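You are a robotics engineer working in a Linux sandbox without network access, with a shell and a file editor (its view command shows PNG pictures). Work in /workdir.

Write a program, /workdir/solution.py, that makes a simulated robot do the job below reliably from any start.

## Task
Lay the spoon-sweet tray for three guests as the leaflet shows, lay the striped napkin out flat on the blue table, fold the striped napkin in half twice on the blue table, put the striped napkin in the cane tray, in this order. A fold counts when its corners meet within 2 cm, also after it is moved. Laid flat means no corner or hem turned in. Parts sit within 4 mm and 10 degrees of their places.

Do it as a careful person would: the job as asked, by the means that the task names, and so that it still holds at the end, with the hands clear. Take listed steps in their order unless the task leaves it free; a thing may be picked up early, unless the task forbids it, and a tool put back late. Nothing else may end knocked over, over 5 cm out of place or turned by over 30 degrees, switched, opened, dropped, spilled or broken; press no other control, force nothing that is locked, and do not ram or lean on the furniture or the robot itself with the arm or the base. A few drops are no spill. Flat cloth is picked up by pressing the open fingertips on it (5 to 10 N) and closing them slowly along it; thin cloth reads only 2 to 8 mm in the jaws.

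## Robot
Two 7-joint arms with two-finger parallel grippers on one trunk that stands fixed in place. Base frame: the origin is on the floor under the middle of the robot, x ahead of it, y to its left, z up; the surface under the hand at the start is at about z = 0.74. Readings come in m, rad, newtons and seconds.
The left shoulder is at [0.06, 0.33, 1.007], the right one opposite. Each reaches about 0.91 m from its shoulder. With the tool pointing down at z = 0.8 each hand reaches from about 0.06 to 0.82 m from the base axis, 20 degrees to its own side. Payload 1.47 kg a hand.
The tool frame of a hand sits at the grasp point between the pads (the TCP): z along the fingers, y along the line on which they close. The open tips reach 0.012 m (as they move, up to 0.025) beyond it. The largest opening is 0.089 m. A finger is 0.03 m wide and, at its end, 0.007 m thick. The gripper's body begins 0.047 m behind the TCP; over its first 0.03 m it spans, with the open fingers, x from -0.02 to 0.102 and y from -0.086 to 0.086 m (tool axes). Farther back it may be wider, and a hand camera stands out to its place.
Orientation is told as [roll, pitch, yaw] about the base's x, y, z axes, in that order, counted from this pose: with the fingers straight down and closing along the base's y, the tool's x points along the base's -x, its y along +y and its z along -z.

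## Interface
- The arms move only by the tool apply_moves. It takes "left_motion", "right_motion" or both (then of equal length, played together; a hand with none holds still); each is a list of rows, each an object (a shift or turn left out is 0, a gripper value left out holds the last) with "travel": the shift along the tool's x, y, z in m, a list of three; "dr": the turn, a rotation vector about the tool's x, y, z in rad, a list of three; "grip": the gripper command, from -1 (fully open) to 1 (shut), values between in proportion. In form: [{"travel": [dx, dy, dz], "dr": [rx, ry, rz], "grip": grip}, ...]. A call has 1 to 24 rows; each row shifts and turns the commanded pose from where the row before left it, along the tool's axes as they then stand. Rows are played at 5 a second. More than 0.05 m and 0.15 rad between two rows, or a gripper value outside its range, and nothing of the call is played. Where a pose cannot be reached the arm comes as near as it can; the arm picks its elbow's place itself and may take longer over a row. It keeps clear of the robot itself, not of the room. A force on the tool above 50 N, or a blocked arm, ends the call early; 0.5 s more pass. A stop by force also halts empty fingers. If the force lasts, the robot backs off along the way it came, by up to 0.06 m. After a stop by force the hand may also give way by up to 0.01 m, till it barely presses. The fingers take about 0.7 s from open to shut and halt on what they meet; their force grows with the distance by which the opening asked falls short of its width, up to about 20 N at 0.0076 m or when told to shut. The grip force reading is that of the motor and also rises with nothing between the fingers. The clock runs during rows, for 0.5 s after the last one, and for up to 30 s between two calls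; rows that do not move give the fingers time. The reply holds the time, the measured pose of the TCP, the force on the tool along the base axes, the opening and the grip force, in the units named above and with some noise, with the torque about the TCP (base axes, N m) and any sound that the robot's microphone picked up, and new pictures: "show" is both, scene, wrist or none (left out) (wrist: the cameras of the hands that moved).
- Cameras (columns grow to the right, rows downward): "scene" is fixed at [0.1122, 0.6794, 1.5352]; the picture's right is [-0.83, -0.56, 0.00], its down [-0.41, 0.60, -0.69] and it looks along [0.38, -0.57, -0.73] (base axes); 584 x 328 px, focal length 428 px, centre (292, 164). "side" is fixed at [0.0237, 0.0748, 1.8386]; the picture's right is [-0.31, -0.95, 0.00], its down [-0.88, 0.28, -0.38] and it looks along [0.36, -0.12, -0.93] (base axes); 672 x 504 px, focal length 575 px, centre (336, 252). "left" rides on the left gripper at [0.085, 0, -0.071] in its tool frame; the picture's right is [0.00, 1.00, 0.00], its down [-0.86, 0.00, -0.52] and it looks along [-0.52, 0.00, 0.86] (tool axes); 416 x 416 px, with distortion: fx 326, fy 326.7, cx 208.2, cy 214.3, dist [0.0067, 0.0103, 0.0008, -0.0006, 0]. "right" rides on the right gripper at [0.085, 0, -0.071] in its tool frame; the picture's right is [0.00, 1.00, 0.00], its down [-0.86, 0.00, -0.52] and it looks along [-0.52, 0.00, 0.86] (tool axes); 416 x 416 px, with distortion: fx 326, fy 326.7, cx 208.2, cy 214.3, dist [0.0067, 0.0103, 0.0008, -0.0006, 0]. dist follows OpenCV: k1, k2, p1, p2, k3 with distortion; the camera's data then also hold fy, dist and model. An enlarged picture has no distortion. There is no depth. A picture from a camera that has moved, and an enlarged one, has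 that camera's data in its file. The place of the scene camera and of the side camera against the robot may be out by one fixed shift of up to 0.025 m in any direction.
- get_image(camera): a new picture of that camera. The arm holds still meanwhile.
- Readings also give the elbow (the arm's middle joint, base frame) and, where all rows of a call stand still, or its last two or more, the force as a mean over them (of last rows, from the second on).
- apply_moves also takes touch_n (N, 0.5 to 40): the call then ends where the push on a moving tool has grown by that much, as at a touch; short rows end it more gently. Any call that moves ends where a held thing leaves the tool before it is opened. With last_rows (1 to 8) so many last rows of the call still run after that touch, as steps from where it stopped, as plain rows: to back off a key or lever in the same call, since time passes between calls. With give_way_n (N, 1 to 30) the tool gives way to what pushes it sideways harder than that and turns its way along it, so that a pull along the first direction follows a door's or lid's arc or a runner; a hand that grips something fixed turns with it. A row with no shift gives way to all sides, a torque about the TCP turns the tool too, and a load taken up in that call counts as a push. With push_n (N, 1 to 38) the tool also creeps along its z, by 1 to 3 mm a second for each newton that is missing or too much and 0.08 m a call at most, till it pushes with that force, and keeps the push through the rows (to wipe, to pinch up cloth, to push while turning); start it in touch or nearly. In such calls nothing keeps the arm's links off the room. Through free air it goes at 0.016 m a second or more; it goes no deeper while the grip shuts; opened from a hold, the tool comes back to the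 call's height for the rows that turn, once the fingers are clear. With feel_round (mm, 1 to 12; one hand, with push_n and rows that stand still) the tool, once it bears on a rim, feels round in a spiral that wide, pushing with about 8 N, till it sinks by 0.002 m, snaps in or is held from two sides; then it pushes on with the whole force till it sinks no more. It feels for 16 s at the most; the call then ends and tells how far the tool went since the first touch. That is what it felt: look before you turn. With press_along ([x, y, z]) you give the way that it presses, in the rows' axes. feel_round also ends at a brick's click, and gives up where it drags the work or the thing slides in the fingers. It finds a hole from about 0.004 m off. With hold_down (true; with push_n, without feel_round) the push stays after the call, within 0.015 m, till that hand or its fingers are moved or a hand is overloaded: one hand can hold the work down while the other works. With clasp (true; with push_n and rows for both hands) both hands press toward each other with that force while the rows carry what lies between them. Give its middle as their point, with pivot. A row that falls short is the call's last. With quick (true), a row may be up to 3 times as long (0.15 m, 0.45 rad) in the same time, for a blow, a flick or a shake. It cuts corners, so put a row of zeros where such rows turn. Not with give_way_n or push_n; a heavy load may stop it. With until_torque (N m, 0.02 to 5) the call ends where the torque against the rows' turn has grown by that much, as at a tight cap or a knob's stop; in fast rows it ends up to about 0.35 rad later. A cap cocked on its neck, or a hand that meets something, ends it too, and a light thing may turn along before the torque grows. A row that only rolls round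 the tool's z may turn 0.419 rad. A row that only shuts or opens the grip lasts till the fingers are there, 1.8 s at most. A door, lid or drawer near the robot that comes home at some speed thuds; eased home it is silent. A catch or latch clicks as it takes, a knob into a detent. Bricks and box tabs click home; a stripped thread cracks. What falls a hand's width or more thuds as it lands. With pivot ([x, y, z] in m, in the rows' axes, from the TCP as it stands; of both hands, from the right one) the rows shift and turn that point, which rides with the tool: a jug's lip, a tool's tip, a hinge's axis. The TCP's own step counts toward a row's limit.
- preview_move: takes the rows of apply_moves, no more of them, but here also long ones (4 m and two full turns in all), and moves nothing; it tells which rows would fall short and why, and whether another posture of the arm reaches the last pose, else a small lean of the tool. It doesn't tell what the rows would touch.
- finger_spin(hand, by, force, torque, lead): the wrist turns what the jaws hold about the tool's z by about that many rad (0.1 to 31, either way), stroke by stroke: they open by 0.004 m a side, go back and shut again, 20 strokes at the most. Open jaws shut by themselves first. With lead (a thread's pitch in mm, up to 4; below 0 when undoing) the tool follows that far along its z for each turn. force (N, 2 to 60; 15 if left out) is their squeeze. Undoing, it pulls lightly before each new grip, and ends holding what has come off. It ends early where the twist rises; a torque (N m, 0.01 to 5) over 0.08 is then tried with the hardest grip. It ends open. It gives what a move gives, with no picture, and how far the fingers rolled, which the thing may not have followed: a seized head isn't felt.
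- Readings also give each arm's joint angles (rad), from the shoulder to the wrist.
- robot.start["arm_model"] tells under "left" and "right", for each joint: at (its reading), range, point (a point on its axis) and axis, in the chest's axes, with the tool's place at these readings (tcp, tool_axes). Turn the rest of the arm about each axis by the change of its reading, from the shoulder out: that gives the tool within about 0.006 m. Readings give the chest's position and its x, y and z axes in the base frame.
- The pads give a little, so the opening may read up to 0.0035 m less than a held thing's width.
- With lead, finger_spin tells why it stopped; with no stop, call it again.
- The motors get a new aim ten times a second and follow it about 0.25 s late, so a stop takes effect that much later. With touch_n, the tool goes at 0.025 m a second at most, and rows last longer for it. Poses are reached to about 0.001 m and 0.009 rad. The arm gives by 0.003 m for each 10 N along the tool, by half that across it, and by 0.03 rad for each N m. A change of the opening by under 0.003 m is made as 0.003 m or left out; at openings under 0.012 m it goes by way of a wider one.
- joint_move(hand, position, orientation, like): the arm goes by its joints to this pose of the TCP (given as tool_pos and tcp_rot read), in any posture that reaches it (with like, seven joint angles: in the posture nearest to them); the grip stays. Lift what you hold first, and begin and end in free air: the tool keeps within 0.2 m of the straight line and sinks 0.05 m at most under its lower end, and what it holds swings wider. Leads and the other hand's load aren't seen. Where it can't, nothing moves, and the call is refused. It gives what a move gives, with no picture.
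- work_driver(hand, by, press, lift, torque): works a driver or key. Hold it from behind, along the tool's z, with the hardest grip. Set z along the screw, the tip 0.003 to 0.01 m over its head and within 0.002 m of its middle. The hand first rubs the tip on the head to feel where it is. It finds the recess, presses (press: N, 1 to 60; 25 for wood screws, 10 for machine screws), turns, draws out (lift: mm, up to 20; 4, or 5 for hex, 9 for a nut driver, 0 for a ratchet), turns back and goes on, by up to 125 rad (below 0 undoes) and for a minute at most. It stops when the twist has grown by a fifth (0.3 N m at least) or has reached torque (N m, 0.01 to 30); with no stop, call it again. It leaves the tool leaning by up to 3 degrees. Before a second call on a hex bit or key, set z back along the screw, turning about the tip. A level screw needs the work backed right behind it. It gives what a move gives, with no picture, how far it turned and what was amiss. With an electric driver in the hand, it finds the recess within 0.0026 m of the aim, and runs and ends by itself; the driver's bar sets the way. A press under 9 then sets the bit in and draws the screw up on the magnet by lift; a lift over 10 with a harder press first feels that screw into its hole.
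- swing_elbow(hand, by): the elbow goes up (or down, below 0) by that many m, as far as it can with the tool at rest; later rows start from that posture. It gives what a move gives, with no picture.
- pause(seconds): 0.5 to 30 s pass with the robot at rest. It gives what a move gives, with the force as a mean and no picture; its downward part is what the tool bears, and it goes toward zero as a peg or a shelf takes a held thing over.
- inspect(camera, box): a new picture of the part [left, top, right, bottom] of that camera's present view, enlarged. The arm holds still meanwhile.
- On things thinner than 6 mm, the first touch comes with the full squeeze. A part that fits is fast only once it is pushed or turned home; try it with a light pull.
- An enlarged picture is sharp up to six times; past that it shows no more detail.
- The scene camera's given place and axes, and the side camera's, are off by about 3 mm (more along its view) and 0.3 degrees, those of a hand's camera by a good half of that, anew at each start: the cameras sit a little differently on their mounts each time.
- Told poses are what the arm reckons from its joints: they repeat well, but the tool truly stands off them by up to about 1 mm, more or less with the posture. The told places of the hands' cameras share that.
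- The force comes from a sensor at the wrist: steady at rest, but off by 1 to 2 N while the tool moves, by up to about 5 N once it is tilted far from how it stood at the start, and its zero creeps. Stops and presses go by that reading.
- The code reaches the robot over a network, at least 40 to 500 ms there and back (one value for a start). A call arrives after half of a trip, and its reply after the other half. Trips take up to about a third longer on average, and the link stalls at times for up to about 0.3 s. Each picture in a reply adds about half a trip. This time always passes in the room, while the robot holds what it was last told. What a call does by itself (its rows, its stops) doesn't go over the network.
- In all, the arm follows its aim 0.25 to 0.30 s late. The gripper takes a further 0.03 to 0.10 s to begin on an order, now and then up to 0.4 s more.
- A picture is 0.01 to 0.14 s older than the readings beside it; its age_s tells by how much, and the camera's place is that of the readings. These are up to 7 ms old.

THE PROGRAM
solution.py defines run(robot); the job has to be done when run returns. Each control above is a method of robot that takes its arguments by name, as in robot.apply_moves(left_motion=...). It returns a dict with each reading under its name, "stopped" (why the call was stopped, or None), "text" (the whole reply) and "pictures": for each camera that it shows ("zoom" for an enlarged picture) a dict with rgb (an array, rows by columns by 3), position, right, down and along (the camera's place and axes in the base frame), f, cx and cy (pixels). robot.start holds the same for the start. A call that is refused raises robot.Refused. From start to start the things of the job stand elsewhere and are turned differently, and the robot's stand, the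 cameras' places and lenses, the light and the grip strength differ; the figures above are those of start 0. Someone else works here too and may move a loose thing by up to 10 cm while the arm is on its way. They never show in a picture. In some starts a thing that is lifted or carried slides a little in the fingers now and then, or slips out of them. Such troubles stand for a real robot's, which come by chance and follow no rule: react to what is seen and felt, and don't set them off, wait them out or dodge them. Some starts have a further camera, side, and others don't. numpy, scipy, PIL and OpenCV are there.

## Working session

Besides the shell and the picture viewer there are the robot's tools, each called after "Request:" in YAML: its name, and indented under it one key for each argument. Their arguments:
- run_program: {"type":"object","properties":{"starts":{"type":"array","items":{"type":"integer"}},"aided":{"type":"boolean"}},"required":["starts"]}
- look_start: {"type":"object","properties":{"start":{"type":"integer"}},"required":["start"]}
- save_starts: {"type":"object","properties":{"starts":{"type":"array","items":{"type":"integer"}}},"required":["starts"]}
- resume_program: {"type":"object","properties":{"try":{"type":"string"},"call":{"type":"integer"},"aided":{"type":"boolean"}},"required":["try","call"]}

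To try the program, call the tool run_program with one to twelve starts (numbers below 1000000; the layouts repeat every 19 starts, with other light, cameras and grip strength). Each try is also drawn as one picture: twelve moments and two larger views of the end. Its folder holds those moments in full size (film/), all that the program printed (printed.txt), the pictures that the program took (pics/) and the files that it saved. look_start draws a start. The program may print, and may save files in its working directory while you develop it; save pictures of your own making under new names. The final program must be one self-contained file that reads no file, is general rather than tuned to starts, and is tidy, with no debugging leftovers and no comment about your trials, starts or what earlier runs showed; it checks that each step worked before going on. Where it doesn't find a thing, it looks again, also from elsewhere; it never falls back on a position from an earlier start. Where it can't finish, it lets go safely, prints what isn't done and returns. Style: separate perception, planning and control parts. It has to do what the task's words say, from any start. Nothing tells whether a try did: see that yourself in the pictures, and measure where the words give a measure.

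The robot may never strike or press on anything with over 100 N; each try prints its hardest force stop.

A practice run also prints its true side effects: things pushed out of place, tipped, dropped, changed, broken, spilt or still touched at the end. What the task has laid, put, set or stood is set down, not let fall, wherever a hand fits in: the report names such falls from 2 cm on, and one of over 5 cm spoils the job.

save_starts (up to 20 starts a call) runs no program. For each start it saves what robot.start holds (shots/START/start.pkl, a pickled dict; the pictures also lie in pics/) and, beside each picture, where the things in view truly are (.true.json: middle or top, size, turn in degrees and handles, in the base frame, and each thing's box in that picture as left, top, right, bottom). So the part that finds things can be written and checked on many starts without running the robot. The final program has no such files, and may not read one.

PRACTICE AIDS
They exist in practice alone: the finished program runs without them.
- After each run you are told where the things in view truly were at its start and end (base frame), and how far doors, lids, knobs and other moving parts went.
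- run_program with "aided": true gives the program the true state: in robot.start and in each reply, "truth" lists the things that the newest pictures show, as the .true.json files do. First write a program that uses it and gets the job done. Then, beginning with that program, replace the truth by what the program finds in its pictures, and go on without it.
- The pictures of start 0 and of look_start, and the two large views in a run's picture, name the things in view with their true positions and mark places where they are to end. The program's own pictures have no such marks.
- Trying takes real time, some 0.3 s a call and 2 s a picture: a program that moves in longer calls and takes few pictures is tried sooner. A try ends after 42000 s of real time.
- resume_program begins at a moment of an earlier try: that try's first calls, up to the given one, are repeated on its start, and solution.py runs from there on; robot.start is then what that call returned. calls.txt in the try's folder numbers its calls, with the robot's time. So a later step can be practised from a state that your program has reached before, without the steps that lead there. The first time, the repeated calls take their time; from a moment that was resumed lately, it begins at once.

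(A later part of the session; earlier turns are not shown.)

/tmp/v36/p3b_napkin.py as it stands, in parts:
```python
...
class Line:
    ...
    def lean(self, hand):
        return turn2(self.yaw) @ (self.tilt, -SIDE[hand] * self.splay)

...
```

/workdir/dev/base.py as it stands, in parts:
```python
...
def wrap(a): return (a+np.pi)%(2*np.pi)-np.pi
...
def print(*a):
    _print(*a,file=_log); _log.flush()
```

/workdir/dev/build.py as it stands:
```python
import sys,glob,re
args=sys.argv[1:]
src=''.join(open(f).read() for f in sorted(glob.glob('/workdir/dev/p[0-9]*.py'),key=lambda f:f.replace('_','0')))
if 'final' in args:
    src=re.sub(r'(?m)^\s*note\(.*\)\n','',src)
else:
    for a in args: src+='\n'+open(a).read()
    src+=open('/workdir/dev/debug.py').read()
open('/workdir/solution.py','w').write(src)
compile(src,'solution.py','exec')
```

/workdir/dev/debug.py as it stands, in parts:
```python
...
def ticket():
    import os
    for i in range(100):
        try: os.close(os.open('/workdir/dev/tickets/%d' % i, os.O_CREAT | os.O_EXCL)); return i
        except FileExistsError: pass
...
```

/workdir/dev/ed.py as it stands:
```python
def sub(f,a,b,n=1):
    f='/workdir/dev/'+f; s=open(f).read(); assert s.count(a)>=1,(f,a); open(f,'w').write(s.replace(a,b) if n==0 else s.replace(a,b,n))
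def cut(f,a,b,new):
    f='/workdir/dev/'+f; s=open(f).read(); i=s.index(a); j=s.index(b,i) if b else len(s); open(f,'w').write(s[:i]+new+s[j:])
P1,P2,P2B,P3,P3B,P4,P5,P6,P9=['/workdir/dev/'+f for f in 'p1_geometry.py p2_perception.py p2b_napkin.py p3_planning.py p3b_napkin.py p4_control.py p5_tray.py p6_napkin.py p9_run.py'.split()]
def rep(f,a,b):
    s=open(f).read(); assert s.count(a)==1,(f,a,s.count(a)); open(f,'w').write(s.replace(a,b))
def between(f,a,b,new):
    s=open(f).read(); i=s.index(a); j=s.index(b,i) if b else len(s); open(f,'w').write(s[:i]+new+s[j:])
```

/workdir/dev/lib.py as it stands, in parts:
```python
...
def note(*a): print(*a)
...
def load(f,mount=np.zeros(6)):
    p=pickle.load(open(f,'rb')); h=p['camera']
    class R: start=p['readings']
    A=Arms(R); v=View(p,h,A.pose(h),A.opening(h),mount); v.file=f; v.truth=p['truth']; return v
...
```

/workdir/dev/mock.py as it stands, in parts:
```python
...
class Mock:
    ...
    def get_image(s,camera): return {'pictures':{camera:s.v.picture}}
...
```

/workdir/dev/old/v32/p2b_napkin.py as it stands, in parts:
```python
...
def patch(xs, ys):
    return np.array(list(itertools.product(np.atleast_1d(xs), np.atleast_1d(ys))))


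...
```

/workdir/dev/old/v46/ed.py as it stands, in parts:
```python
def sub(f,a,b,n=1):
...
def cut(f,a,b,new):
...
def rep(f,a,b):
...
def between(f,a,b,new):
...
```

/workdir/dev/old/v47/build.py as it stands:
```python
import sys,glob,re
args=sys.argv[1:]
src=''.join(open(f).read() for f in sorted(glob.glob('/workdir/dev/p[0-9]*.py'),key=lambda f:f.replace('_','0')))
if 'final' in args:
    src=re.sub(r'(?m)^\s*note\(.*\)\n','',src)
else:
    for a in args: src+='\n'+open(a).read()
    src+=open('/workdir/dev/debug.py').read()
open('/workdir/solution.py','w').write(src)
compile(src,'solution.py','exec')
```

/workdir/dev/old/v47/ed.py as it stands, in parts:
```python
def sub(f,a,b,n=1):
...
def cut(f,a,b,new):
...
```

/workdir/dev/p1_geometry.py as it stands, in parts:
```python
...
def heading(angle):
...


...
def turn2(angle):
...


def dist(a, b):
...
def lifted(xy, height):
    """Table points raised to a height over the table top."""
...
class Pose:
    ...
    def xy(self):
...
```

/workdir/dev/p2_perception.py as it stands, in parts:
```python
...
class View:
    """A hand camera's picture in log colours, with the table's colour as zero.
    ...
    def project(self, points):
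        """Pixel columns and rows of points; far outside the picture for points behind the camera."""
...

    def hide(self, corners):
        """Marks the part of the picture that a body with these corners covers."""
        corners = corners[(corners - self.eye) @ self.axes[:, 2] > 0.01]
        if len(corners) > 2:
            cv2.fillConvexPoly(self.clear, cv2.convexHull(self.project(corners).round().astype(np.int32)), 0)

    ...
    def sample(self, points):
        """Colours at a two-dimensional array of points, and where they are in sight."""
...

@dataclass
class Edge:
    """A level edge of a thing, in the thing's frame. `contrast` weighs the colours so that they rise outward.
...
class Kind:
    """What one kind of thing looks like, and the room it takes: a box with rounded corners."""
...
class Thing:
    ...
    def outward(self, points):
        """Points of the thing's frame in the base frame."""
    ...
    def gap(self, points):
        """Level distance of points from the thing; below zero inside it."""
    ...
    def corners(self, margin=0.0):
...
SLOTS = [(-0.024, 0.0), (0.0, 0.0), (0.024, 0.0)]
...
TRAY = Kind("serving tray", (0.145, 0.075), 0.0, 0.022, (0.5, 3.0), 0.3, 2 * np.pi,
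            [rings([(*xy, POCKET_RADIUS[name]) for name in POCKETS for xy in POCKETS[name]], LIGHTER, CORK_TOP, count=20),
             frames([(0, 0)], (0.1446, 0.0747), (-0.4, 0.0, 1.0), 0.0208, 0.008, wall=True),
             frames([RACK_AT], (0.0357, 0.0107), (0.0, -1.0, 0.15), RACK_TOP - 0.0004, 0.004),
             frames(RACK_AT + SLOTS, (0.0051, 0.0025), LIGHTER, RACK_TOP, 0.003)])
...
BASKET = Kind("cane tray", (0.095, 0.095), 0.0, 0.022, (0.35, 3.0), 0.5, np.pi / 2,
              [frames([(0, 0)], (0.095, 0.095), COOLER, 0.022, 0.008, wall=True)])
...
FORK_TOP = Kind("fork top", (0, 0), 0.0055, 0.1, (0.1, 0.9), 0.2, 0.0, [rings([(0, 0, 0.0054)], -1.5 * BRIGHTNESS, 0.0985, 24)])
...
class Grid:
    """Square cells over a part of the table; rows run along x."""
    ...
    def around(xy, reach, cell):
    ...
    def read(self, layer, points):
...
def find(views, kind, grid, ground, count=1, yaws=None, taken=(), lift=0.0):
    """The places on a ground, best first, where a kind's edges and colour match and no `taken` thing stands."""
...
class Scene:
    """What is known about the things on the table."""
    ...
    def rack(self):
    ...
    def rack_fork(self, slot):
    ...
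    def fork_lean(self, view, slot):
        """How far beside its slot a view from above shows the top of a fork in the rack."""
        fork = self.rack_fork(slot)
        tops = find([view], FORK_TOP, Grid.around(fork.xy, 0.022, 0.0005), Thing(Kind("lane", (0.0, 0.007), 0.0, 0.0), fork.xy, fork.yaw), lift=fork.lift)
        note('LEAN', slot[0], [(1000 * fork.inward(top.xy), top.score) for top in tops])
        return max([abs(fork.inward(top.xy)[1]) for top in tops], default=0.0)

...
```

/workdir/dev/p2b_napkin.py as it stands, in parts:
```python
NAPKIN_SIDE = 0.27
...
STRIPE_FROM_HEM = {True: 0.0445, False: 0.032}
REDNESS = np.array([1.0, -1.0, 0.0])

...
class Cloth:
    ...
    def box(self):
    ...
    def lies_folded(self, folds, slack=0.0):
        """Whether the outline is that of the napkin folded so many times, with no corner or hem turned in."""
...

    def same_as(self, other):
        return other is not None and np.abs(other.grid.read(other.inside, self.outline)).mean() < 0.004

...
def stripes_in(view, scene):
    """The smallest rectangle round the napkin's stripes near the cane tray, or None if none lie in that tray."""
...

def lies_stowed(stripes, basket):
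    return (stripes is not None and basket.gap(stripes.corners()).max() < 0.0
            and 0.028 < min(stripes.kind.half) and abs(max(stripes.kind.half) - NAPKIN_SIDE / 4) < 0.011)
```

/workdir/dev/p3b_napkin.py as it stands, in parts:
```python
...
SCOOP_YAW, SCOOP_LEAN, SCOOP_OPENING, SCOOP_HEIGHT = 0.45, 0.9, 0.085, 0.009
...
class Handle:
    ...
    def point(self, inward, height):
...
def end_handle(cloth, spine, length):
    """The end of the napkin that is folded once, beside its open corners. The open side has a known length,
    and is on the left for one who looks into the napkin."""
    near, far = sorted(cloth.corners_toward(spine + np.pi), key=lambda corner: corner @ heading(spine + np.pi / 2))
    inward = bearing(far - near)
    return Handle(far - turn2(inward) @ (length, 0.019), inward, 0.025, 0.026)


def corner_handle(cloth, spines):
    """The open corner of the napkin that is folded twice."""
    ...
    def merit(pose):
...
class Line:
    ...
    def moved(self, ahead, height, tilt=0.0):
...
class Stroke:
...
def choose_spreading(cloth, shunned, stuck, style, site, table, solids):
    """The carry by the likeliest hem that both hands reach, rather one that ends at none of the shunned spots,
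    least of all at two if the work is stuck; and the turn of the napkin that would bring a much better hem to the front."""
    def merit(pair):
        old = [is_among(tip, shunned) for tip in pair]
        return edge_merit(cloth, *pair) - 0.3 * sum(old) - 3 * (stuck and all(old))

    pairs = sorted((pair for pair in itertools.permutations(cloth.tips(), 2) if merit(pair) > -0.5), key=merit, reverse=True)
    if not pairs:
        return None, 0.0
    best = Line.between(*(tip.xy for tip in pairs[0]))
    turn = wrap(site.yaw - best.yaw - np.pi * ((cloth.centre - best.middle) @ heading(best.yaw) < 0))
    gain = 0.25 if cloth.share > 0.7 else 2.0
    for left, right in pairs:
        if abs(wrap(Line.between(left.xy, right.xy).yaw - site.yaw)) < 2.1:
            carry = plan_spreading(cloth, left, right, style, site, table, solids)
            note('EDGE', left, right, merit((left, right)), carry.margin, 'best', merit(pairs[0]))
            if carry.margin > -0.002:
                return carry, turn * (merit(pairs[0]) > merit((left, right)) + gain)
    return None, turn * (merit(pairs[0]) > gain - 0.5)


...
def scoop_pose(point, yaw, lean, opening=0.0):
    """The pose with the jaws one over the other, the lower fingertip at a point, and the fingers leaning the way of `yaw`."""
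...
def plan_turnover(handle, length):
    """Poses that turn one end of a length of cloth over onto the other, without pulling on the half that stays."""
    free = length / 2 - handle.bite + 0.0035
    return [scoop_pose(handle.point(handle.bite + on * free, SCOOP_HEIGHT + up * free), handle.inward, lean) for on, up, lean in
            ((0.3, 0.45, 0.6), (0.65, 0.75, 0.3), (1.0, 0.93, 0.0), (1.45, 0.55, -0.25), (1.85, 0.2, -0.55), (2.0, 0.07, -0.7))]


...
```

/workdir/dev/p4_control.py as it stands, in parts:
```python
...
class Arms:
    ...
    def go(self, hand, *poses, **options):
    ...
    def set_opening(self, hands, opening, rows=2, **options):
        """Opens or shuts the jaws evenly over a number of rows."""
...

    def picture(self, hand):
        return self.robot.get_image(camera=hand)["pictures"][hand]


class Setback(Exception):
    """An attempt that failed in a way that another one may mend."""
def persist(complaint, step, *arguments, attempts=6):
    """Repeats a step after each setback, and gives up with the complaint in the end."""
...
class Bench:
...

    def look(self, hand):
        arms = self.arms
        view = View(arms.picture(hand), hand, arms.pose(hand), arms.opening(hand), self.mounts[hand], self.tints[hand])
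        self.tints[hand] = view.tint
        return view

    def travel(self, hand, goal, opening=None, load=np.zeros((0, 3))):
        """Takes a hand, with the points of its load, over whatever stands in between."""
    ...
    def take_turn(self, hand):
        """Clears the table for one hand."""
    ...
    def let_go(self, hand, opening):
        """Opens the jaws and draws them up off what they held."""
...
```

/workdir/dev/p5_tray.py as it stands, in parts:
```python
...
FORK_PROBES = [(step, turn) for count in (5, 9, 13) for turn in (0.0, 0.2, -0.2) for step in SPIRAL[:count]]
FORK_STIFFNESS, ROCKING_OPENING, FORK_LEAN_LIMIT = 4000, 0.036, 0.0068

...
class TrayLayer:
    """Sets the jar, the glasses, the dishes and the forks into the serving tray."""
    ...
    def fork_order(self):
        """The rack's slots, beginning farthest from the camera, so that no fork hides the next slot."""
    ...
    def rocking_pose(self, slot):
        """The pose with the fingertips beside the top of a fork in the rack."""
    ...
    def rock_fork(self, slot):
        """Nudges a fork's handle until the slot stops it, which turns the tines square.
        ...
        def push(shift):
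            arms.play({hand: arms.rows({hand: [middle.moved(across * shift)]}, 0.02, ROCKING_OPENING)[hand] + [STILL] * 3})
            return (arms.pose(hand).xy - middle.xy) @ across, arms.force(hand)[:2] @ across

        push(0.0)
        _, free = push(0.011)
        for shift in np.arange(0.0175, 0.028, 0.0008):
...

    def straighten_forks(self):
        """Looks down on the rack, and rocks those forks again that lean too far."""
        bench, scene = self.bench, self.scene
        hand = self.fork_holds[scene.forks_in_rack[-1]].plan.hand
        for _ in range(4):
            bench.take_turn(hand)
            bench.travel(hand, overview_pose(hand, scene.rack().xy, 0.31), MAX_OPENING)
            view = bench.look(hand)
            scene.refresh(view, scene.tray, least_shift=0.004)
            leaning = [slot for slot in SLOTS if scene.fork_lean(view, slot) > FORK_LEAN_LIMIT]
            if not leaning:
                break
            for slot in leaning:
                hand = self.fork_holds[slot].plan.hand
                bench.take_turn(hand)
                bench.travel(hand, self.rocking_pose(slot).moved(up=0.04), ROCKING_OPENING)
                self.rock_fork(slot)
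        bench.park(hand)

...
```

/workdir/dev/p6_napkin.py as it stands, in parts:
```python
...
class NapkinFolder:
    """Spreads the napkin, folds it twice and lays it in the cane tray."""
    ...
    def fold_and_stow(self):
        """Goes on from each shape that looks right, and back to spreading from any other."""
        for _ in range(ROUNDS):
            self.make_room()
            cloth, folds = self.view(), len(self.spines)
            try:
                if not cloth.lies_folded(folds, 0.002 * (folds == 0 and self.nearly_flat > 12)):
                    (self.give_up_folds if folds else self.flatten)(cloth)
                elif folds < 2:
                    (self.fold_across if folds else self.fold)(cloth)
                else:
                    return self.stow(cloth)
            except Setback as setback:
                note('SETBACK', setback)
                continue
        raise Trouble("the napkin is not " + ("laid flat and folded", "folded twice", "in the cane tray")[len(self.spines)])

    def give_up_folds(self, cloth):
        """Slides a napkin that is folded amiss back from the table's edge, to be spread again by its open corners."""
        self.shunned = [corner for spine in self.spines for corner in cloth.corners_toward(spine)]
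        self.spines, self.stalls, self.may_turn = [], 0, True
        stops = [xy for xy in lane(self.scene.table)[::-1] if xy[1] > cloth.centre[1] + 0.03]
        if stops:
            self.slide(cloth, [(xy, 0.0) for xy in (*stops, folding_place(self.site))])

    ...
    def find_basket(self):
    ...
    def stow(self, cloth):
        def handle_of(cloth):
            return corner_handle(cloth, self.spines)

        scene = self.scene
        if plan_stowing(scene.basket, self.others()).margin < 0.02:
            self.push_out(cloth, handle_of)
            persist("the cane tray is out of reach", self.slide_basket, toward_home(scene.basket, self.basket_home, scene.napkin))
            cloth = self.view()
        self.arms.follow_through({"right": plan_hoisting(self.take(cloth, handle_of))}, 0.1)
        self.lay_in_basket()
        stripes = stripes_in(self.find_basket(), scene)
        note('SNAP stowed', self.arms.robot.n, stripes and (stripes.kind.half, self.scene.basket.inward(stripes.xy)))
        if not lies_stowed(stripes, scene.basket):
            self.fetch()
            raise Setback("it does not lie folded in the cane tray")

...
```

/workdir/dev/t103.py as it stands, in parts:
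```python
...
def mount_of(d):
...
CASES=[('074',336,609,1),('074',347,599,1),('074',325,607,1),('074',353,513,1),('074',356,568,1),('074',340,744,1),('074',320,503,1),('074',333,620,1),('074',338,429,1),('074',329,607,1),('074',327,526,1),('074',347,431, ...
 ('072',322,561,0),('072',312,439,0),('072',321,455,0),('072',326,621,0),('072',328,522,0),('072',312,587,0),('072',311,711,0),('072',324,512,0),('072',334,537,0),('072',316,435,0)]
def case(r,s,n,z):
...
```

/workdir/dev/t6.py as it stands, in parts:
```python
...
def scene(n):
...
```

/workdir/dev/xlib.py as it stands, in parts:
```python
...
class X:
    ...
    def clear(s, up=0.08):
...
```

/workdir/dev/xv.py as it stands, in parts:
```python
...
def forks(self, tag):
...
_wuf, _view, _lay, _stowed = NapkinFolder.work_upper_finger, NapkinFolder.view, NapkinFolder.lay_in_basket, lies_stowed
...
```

```bash
cd /workdir/dev; mkdir -p old/v49 && cp p*.py old/v49/; python3 - <<'E'
from ed import *
import ed; print([k for k in dir(ed) if k.startswith('P')])
def rp(f,a,b):
    s=open(f).read(); assert s.count(a)==1,(f,a,s.count(a)); open(f,'w').write(s.replace(a,b))
f='p2b_napkin.py'
rp(f,'''REDNESS = np''','''STRIPE_PITCH, STRIPE_WIDTH = 0.0485, 0.013
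REDNESS = np''')
rp(f,'''@dataclass
class Tip:''','''def crooked_share(xy, red, yaw):
    """The share of these points whose colour does not go with straight stripes that run about along or across a way."""
    ways = heading(yaw + np.add.outer((0, np.pi / 2), np.arange(-0.12, 0.121, 0.01)).ravel())
    waves = np.exp(2j * np.pi * xy[red] @ ways / STRIPE_PITCH).sum(0)
    best = np.abs(waves).argmax()
    beside = np.abs(wrap(xy @ ways[:, best] - np.angle(waves[best]) * STRIPE_PITCH / (2 * np.pi), STRIPE_PITCH)) - STRIPE_WIDTH / 2
    return (np.where(red, beside, -beside) > 0.003).sum() / max(len(xy), 1)


@dataclass
class Tip:''')
rp(f,'''    def same_as(self, other):''','''    def lies_smooth(self, close_view, corner, inward):
        """Whether the top layers of the napkin folded twice lie flat out to its open corner:
        a layer that is turned back or rucked breaks the stripes, and a curled corner has another shade."""
        colour, seen = close_view.sample(lifted(self.grid.xy, 0.004))
        redness, from_sides = colour @ REDNESS, (self.grid.xy - corner) @ turn2(inward - np.pi / 4)
        face = seen & (self.inside > 0.009) & (from_sides.min(-1) > 0.012)
        crooked = crooked_share(self.grid.xy[face], redness[face] > 0.8, inward - np.pi / 4)
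        plain = seen & (self.inside > 0.003) & ~ndimage.binary_dilation(redness > 0.62)
        shade = ndimage.gaussian_filter((colour[..., 0] - np.median(colour[plain, 0])) * plain, 0.0025 / self.grid.cell)
        shade = shade[np.abs(np.linalg.norm(from_sides, axis=-1) - 0.025) < 0.015]
        note('SMOOTH crooked %.4f shade %.2f %.2f' % (crooked, shade.min(), shade.max()))
        return crooked < 0.003 and np.abs(shade).max() < 0.145

    def same_as(self, other):''')
rp(f,'''def lies_stowed(stripes, basket):
    return (stripes is not None and basket.gap(stripes.corners()).max() < 0.0
            and 0.028 < min(stripes.kind.half) and abs(max(stripes.kind.half) - NAPKIN_SIDE / 4) < 0.011)''',
'''def lies_stowed(view, scene):
    """Whether straight stripes, as long as those of the napkin folded twice, lie within the cane tray."""
    stripes = stripes_in(view, scene)
    if stripes is None or min(stripes.kind.half) < 0.028 or abs(max(stripes.kind.half) - NAPKIN_SIDE / 4) > 0.011:
        return False
    face = stripes.outward(patch(*(np.arange(0.016 - half, half - 0.016, 0.001) for half in stripes.kind.half)))
    crooked = crooked_share(face, view.sample(lifted(face[None], 0.01))[0][0] @ REDNESS > 0.8, stripes.yaw)
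    note('STOWED', stripes.kind.half, scene.basket.inward(stripes.xy), crooked)
    return scene.basket.gap(stripes.corners()).max() < 0.0 and crooked < 0.03''')
f='p4_control.py'
rp(f,'''    def picture(self, hand):
        return self.robot.get_image(camera=hand)["pictures"][hand]
''','''    def picture(self, hand, box=None):
        if box:
            return self.robot.inspect(camera=hand, box=box)["pictures"]["zoom"]
        return self.robot.get_image(camera=hand)["pictures"][hand]
''')
rp(f,'''    def look(self, hand):
        arms = self.arms
        view = View(arms.picture(hand), hand,''','''    def look(self, hand, box=None):
        arms = self.arms
        view = View(arms.picture(hand, box), hand,''')
f='p2_perception.py'
rp(f,'''    def hide(self, corners):''','''    def square_round(self, points):
        """A square part of the picture that holds these points, as left, top, right and bottom."""
        uv, size = self.project(points), min(self.clear.shape)
        side = int(min(np.ptp(uv, axis=0).max() + 8, size))
        low = np.clip((uv.min(0) + uv.max(0) - side) / 2, 0, size - side).astype(int)
        return [*low.tolist(), *(low + side).tolist()]

    def hide(self, corners):''')
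rp(f,'''        """How far beside its slot a view from above shows the top of a fork in the rack."""''','''        """How far from its slot, along the rack and across it, a view from above shows the top of a fork."""''')
rp(f,'''        tops = find([view], FORK_TOP, Grid.around(fork.xy, 0.022, 0.0005), Thing(Kind("lane", (0.0, 0.007), 0.0, 0.0), fork.xy, fork.yaw), lift=fork.lift)''',
'''        reach = Thing(Kind("reach", (0.005, 0.007), 0.0, 0.0), fork.xy, fork.yaw)
        tops = find([view], FORK_TOP, Grid.around(fork.xy, 0.022, 0.0005), reach, lift=fork.lift)''')
rp(f,'''        return max([abs(fork.inward(top.xy)[1]) for top in tops], default=0.0)''','''        return fork.inward(tops[0].xy) if tops else np.zeros(2)''')
f='p5_tray.py'
rp(f,"FORK_LEAN_LIMIT = 4000, 0.036, 0.0068","FORK_LEAN_LIMITS = 4000, 0.036, (0.0052, 0.0068)")
rp(f,'''            leaning = [slot for slot in SLOTS if scene.fork_lean(view, slot) > FORK_LEAN_LIMIT]
''','''            leans = np.array([scene.fork_lean(view, slot) for slot in SLOTS])
            leans[:, 0] -= np.median(leans[:, 0])
            leaning = [(slot, lean) for slot, lean in zip(SLOTS, leans) if (np.abs(lean) > FORK_LEAN_LIMITS).any()]
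''')
rp(f,'''            for slot in leaning:
''','''            for slot, lean in leaning:
''')
rp(f,'''ROCKING_OPENING)
                self.rock_fork(slot)
''','''ROCKING_OPENING)
                if abs(lean[0]) > FORK_LEAN_LIMITS[0]:
                    self.shift_handle(slot, -np.sign(lean[0]))
                self.rock_fork(slot)
''')
rp(f,'''    def straighten_forks(self):''','''    def shift_handle(self, slot, way):
        """Grips the top of a fork and takes it a little way along the rack."""
        arms, hand, pose = self.arms, self.fork_holds[slot].plan.hand, self.rocking_pose(slot).moved(up=-0.006)
        along = way * heading(self.scene.rack_fork(slot).yaw)
        first = pose.moved(-along * (0.003 - 0.002 * way * np.sign(slot[0])))
        if arms.go(hand, first, touch_n=5) == "done":
            arms.set_opening([hand], 0.002, rows=6)
            arms.go(hand, arms.pose(hand).moved(0.006 * along), speed=0.01, touch_n=4)
            arms.set_opening([hand], ROCKING_OPENING, rows=6)

    def straighten_forks(self):''')
f='p6_napkin.py'
rp(f,'''                if not cloth.lies_folded(folds, 0.002 * (folds == 0 and self.nearly_flat > 12)):
''','''                if not cloth.lies_folded(folds, 0.002 * (folds == 0 and self.nearly_flat > 12)) or folds == 2 and not self.is_neat(cloth):
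''')
rp(f,'''    def give_up_folds(self, cloth):''','''    def is_neat(self, cloth):
        """Takes a close look at the napkin folded twice."""
        corner = corner_handle(cloth, self.spines)
        return cloth.lies_smooth(self.bench.look("right", cloth.view.square_round(cloth.box().corners())), corner.xy, corner.inward)

    def give_up_folds(self, cloth):''')
rp(f,'''        stripes = stripes_in(self.find_basket(), scene)
        note('SNAP stowed', self.arms.robot.n, stripes and (stripes.kind.half, self.scene.basket.inward(stripes.xy)))
        if not lies_stowed(stripes, scene.basket):''','''        if not lies_stowed(self.find_basket(), scene):''')
f='p3b_napkin.py'
rp(f,"    return None, turn * (merit(pairs[0]) > gain - 0.5)","    return None, turn * (stuck or merit(pairs[0]) > gain - 0.5)")
rp(f,"inward, 0.025, 0.026)","inward, 0.025, 0.02)")
rp(f,"((0.3, 0.45, 0.6), (0.65, 0.75, 0.3), (1.0, 0.93, 0.0), (1.45, 0.55, -0.25), (1.85, 0.2, -0.55), (2.0, 0.07, -0.7))","((0.29, 0.42, 0.6), (0.62, 0.69, 0.3), (0.96, 0.85, 0.0), (1.4, 0.51, -0.25), (1.82, 0.19, -0.55), (2.0, 0.066, -0.7))")
s=open('xv.py').read().replace("def lies_stowed(stripes, basket):\n    ok = _stowed(stripes, basket)","def lies_stowed(view, scene):\n    ok = _stowed(view, scene)"); open('xv.py','w').write(s)
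E
grep -n "^SLOTS\|SLOTS =" p*.py; grep -n -A3 "def rack_fork" p2_perception.py
cat > t104.py <<'E'
from t103 import *
import lib
for k in CASES+[('074',327,644,1),('074',325,743,1),('074',356,722,1)]:
    c,v,inward,C=case(*k); b=c.box(); print(k[1],'E%2.0f'%(1000*max(dist(a,b) for a in C for b in C)),end=' '); lib.note=lambda *a:print(*a,end=' ')
    print(c.lies_smooth(v,b.xy-np.hypot(*b.kind.half)*heading(inward),inward),c.view.square_round(b.corners()) if k[1]==336 else '')
for d in sorted(glob.glob('/workdir/runs/07[24]*')):
    for l in open(d+'/log.txt'):
        if l.startswith('SNAP stowed'):
            v=load(f'{d}/c{int(l.split()[2]):03d}.pkl',mount_of(d)); q=[q for q in v.truth if q['name']=='cane tray' and 'centre' in q][0]; S=Scene(); S.basket=Thing(BASKET,np.array(q['centre'][:2]),np.radians(q['yaw'])); S.solids=lambda:[]
            print(lies_stowed(v,S),d[-3:])
lib.note=lambda *a:0
for d in sorted(glob.glob('/workdir/runs/074*')+glob.glob('/workdir/runs/072*32[21]')):
    n=[int(l.split()[0][1:]) for l in open(d+'/log.txt') if 'pic' in l and 'look<straighten_forks' in l][-1]
    r=pickle.load(open(f'{d}/f{n:03d}_tray.pk','rb')); v=load(f'{d}/c{n:03d}.pkl'); v.eye,v.axes=r['eye'],r['axes']; S=Scene(); S.tray=Thing(TRAY,*r['after'])
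    print(d[-3:],*[np.round(1000*S.fork_lean(v,s),1) for s in SLOTS])
E
OMP_NUM_THREADS=1 python3 t104.py
```

```text
['P1', 'P2', 'P2B', 'P3', 'P3B', 'P4', 'P5', 'P6', 'P9']
p2_perception.py:167:SLOTS = [(-0.024, 0.0), (0.0, 0.0), (0.024, 0.0)]
426:    def rack_fork(self, slot):
427-        return Thing(FORK, self.tray.outward(RACK_AT + slot), self.tray.yaw, FORK_FOOT_IN_RACK)
428-
429-    def standing(self):
336 E23 SMOOTH crooked 0.0000 shade -0.20 0.00 False [133, 94, 283, 244]
347 E29 SMOOTH crooked 0.0008 shade -0.32 0.02 False 
325 E19 SMOOTH crooked 0.0003 shade -0.06 0.05 True 
353 E22 SMOOTH crooked 0.1309 shade -0.08 0.09 False 
356 E14 SMOOTH crooked 0.0891 shade -0.03 0.06 False 
340 E16 SMOOTH crooked 0.0000 shade -0.22 0.04 False 
320 E13 SMOOTH crooked 0.0000 shade -0.03 0.04 True 
333 E 8 SMOOTH crooked 0.0000 shade -0.05 0.05 True 
338 E12 SMOOTH crooked 0.0001 shade -0.04 0.04 True 
329 E10 SMOOTH crooked 0.0000 shade -0.09 0.04 True 
327 E12 SMOOTH crooked 0.0020 shade -0.11 0.08 True 
347 E13 SMOOTH crooked 0.0001 shade -0.03 0.06 True 
322 E29 SMOOTH crooked 0.0001 shade -0.17 0.00 False 
312 E41 SMOOTH crooked 0.0288 shade -0.21 0.00 False 
321 E25 SMOOTH crooked 0.0223 shade -0.02 0.08 False 
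326 E43 SMOOTH crooked 0.0176 shade -0.19 0.05 False 
328 E17 SMOOTH crooked 0.0057 shade -0.22 0.04 False 
312 E17 SMOOTH crooked 0.0256 shade -0.20 0.07 False 
311 E20 SMOOTH crooked 0.0063 shade -0.17 0.07 False 
324 E19 SMOOTH crooked 0.0000 shade -0.06 0.04 True 
334 E19 SMOOTH crooked 0.0000 shade -0.13 0.03 True 
316 E12 SMOOTH crooked 0.0011 shade -0.02 0.04 True 
327 E19 SMOOTH crooked 0.1131 shade -0.11 0.11 False 
325 E14 SMOOTH crooked 0.0761 shade -0.08 0.11 False 
356 E12 SMOOTH crooked 0.1343 shade -0.00 0.07 False 
STOWED [0.0546 0.0673] [-0.0114 -0.0038] 0.00024894199651481205 True 311
STOWED [0.0562 0.0704] [-0.0119 -0.0035] 0.013138520783780723 True 312
STOWED [0.0528 0.0675] [-0.0171  0.0004] 0.0 True 312
STOWED [0.0307 0.0678] [ 0.0058 -0.0087] 0.225 False 316
STOWED [0.0681 0.0687] [ 0.0014 -0.0062] 8.984725965858041e-05 True 321
STOWED [0.0644 0.0549] [-0.0103 -0.0025] 0.0 True 322
STOWED [0.0682 0.0312] [0.0029 0.0013] 0.1348694316436252 False 324
STOWED [0.0681 0.0677] [0.0018 0.0002] 0.0 True 326
STOWED [0.0552 0.0689] [0.004 0.013] 0.0 True 328
STOWED [0.067 0.056] [-0.0126 -0.0087] 0.0 True 334
STOWED [0.0311 0.0679] [ 0.0024 -0.0123] 0.016439205955334987 True 325
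STOWED [0.0658 0.0317] [-0.003  -0.0058] 0.1409375 False 329
STOWED [0.0556 0.0673] [-0.0116 -0.0066] 0.0 True 336
STOWED [0.0676 0.052 ] [ 0.0011 -0.0183] 0.0 True 340
STOWED [0.0526 0.068 ] [ 0.0024 -0.0187] 0.0 True 347
STOWED [0.0558 0.0671] [-0.0112 -0.0055] 0.0 True 356
321 [-1.  -0.1] [ 0.  -1.1] [-0.2 -0.3]
322 [-0.7  1.9] [6.4 3.3] [ 5.1 -6.5]
320 [-0.5 -4.3] [-1.1  2.5] [0.  2.9]
325 [-0.3  3.5] [-0.5  3.8] [0.1 4.3]
327 [-1.   3.3] [-0.5  2.8] [0.5 2.7]
329 [ 0.4 -1.6] [ 0.5 -2.2] [0.7 0.7]
333 [ 0.2 -3.6] [ 0.4 -3.3] [-0.6 -3.1]
336 [-1.2 -5.4] [-0.3  3. ] [0.7 2.8]
338 [-0.1 -4.1] [-0.1 -4.9] [ 1.1 -4.3]
340 [-1.8  4.1] [-1.9  0.7] [-0.9  3.9]
347 [-0.3  4. ] [-0.4  3.7] [-0.1  3.2]
351 [ 0.1 -3.5] [-0.7 -3.2] [0.7 0. ]
353 [-0.5 -3.7] [ 0.  -3.3] [ 7.8 -3.1]
356 [-0.5  4. ] [-0.3  3.3] [-0.6  3.1]
```

```bash
cd /workdir/dev; python3 - <<'E'
from ed import *
rep(P2B,"patch(*(np.arange(0.016 - half, half - 0.016, 0.001) for half in stripes.kind.half))","patch(*(np.arange(-half, half, 0.001) for half in np.minimum(stripes.kind.half, 0.05)))")
E
OMP_NUM_THREADS=1 python3 t104.py | grep STOWED | awk '{printf "%.3f %s | ", $(NF-2), $(NF-1)}'; echo
cat > xloop.py <<'E'
LIMIT = 68 * 60
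TK = ticket(); VS, VT = TK % 2, TK // 2 % 2
note('VARIANT scoop', VS, 'turn', VT)
_eh, _ps = end_handle, plan_scoop
def end_handle(*a): return replace(_eh(*a), bite=0.022) if VS else _eh(*a)
def plan_scoop(handle):
    P = _ps(handle)
    if VS and handle.bite < 0.03: P[4] = scoop_pose(handle.point(handle.overhang - 0.009, 0.015), handle.inward, SCOOP_LEAN, SCOOP_OPENING)
    return P
if VT:
    def plan_turnover(handle, length):
        free = length / 2 - handle.bite + 0.0035
        return [scoop_pose(handle.point(handle.bite + on * free, SCOOP_HEIGHT + up * free), handle.inward, lean) for on, up, lean in
                ((0.29, 0.38, 0.6), (0.62, 0.6, 0.3), (0.96, 0.72, 0.0), (1.4, 0.48, -0.25), (1.82, 0.19, -0.55), (2.0, 0.066, -0.7))]
_stow = NapkinFolder.stow
def _stow2(self, cloth):
    if _time.time() - _T0 > 56 * 60: return _stow(self, cloth)
    note('ALL DONE'); self.nearly_flat = 0; self.give_up_folds(cloth); raise Setback('again')
NapkinFolder.stow = _stow2
def _forks_only(self):
    if TK < 9: return
    for slot in self.fork_order(): persist("a fork is not in the rack", self.stand_fork, slot)
    self.straighten_forks()
    for slot, way in ((SLOTS[2], 1), (SLOTS[0], -1)):
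        hand = self.fork_holds[slot].plan.hand; self.bench.take_turn(hand); self.bench.travel(hand, self.rocking_pose(slot).moved(up=0.04), ROCKING_OPENING)
        pose = self.rocking_pose(slot).moved(up=-0.006); self.arms.go(hand, pose); self.arms.set_opening([hand], 0.002, rows=6)
        self.arms.go(hand, pose.moved(0.0085 * way * heading(self.scene.tray.yaw)), speed=0.01, touch_n=4); self.arms.set_opening([hand], ROCKING_OPENING, rows=6); self.bench.let_go(hand, ROCKING_OPENING)
    forks(self, 'forced'); self.straighten_forks()
TrayLayer.lay = _forks_only
_init = NapkinFolder.__init__
def _init2(self, bench, check): _init(self, bench, lambda: None)
NapkinFolder.__init__ = _init2
E
cat p9_run.py; sed -n '/^def persist/,/^class /p' p4_control.py; rm -f tickets/*; python3 build.py xv.py xloop.py; cat mock.py | head -20
```

```text
0.000 True | 0.004 True | 0.041 False | 0.000 True | 0.001 True | 0.000 True | 0.000 True | 0.000 True | 0.000 True | 0.000 True | 0.000 True | 0.000 True | 0.000 True | 0.000 True | 0.000 True | 0.000 True | 


def run(robot):
    bench, steps = Bench(robot), ["the tray is not laid", "the napkin is not laid flat, folded and stowed"]
    try:
        bench.survey()
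        tray = TrayLayer(bench)
        tray.lay()
        steps.pop(0)
        NapkinFolder(bench, tray.straighten_forks).tidy_away()
        tray.straighten_forks()
    except (Trouble, robot.Refused) as trouble:
        print(f"Not done: {', and '.join(steps)} ({trouble}).")
    finally:
        bench.stand_down()
def persist(complaint, step, *arguments, attempts=6):
    """Repeats a step after each setback, and gives up with the complaint in the end."""
    for _ in range(attempts):
        try:
            return step(*arguments)
        except Setback as setback:
            note('SETBACK', setback)
            reason = setback
    raise Trouble(f"{complaint}: {reason}")


class Bench:
# kinematic stand-in, only to catch exceptions
import sys; sys.path.insert(0,'/workdir/dev')
from t5 import *
import lib
class Mock:
    class Refused(Exception): pass
    def __init__(s,v):
        s.start=dict(v.picture['readings']); s.r=dict(s.start); s.v=v; s.n=0; s.floor=0.026; s.held=0.002; s.calls=[]
    def put(s,h,p,R):
        s.r[h+'_tool_pos']=list(p); s.r[h+'_tcp_rot']=list(Rotation.from_matrix(R@TOOL_DOWN).as_euler('xyz'))
        P=Pose.from_axes(p,R,0); j=list(s.r[h+'_joint angles']); j[6]=(arm_posture(h,P)[2]-np.pi)*SIDE[h]; j[2]=0; s.r[h+'_joint angles']=j
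    def apply_moves(s,touch_n=None,**kw):
        s.n+=1; s.r=dict(s.r,stopped=None,text=''); L=set()
        for h in HANDS:
            rows=kw.get(h+'_motion')
            if rows is None: continue
            assert 1<=len(rows)<=24; L.add(len(rows))
            p=np.array(s.r[h+'_tool_pos']); R=Rotation.from_euler('xyz',s.r[h+'_tcp_rot']).as_matrix()@TOOL_DOWN
            for r in rows:
                t=np.array(r.get('travel',[0,0,0])); d=np.array(r.get('dr',[0,0,0.])); assert np.linalg.norm(t)<=0.05 and np.linalg.norm(d)<=0.15 and abs(r.get('grip',0))<=1 and len(t)==3,r
```

```bash
cd /workdir/dev; python3 - <<'E'
from ed import *
rep(P2B,"crooked < 0.03","crooked < 0.05")
E
printf 'def run(robot):\n    raise SystemError("clock check only")\n' > ../solution.py
```

```text
(no output)
```

Request:
run_program:
  starts: [0]
  aided: true

```text
start 0: the program crashed; ended at 0 s after 0 calls; force stops 0; side effects: none; picture: runs/075_start0/film.png
truly, at the start (base frame, m): serving tray middle [0.536, 0.117, 0.761], turned -98.0 degrees; guest glass middle [0.41, 0.405, 0.778], turned 129.0 degrees; sweet dish middle [0.271, 0.227, 0.756], turned 111.0 degrees; sweet fork middle [0.344, 0.09, 0.8], turned -78.0 degrees; guest glass middle [0.54, 0.428, 0.778], turned 31.0 degrees; sweet dish middle [0.361, 0.3, 0.756], turned -75.0 degrees; sweet fork middle [0.349, 0.066, 0.8], turned -78.0 degrees; guest glass middle [0.496, 0.326, 0.778], turned 56.0 degrees; sweet dish middle [0.449, -0.097, 0.756], turned -111.0 degrees; sweet fork middle [0.359, 0.044, 0.8], turned -78.0 degrees; fig sweet jar middle [0.374, 0.199, 0.774], turned 131.0 degrees; striped napkin middle [0.468, -0.205, 0.755], its own corners [[0.357, -0.154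, 0.741], [0.399, -0.19, 0.741], [0.548, -0.212, 0.741], [0.526, -0.111, 0.742]], 32% lying open; blue table top [0.605, -0.05, 0.74], turned 90.0 degrees; cane tray top [0.466, -0.45, 0.745], turned 128.0 degrees; fork block middle [0.352, 0.067, 0.757], turned -78.0 degrees; cane tray middle [0.466, -0.45, 0.751], turned -52.0 degrees
truly, at the end (base frame, m): serving tray middle [0.536, 0.117, 0.761], turned -98.0 degrees; guest glass middle [0.41, 0.405, 0.778], turned 129.0 degrees; sweet dish middle [0.271, 0.227, 0.756], turned 111.0 degrees; sweet fork middle [0.344, 0.09, 0.8], turned -78.0 degrees; guest glass middle [0.54, 0.428, 0.778], turned 31.0 degrees; sweet dish middle [0.361, 0.3, 0.756], turned -75.0 degrees; sweet fork middle [0.349, 0.066, 0.8], turned -78.0 degrees; guest glass middle [0.496, 0.326, 0.778], turned 56.0 degrees; sweet dish middle [0.449, -0.097, 0.756], turned -111.0 degrees; sweet fork middle [0.359, 0.044, 0.8], turned -78.0 degrees; fig sweet jar middle [0.374, 0.199, 0.774], turned 131.0 degrees; striped napkin middle [0.468, -0.205, 0.755], its own corners [[0.357, -0.154, 0.741], [0.399, -0.19, 0.741], [0.548, -0.212, 0.741], [0.526, -0.111, 0.742]], 32% lying open; blue table top [0.605, -0.05, 0.74], turned 90.0 degrees; cane tray top [0.466, -0.45, 0.745], turned 128.0 degrees; fork block middle [0.352, 0.067, 0.757], turned -78.0 degrees; cane tray middle [0.466, -0.45, 0.751], turned -52.0 degrees
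Traceback (most recent call last):
  File "solution.py", line 2, in run
    raise SystemError("clock check only")
SystemError: clock check only
```

```bash
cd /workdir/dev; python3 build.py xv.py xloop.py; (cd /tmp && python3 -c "
import runpy; g=runpy.run_path('/workdir/solution.py'); print(g['TK'])"); OMP_NUM_THREADS=1 timeout 250 python3 mock.py 2>&1 | tail -3 | cut -c1-200; rm -f tickets/*; python3 -m pyflakes ../solution.py 2>/dev/null | head
```

```text
RIM 0.004 [0.05 0.05]
SITE [ 0.488 -0.096] -1.1102230246251565e-16
okTraceback (most recent call last):
  File "<string>", line 2, in <module>
    import runpy; g=runpy.run_path('/workdir/solution.py'); print(g['TK'])
                    ~~~~~~~~~~~~~~^^^^^^^^^^^^^^^^^^^^^^^^
  File "<frozen runpy>", line 294, in run_path
  File "<frozen runpy>", line 98, in _run_module_code
  File "<frozen runpy>", line 88, in _run_code
  File "/workdir/solution.py", line 2696, in <module>
    TK = ticket(); VS, VT = TK % 2, TK // 2 % 2
         ^^^^^^
NameError: name 'ticket' is not defined
```

```bash
cd /workdir/dev; cat build.py; python3 - <<'E'
s=open('xloop.py').read()
s=s.replace("TK = ticket(); VS, VT = TK % 2, TK // 2 % 2\nnote('VARIANT scoop', VS, 'turn', VT)\n","""def _ticket():
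    import os
    for i in range(100):
        try: os.close(os.open('/workdir/dev/tickets/%d' % i, os.O_CREAT | os.O_EXCL)); return i
        except FileExistsError: pass
TK = _ticket(); VS, VT = TK % 2, TK // 2 % 2
""").replace("    if TK < 9: return\n","    note('VARIANT scoop', VS, 'turn', VT)\n    if TK < 9: return\n")
open('xloop.py','w').write(s)
E
python3 build.py xv.py xloop.py; (cd /tmp && python3 -c "
import runpy; g=runpy.run_path('/workdir/solution.py'); print(g['TK'])"); rm -f tickets/*; ls -ld tickets
```

```text
import sys,glob,re
args=sys.argv[1:]
src=''.join(open(f).read() for f in sorted(glob.glob('/workdir/dev/p[0-9]*.py'),key=lambda f:f.replace('_','0')))
if 'final' in args:
    src=re.sub(r'(?m)^\s*note\(.*\)\n','',src)
else:
    for a in args: src+='\n'+open(a).read()
    src+=open('/workdir/dev/debug.py').read()
open('/workdir/solution.py','w').write(src)
compile(src,'solution.py','exec')
0
drwxr-xr-x 2 agent agent 4096 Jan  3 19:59 tickets
```

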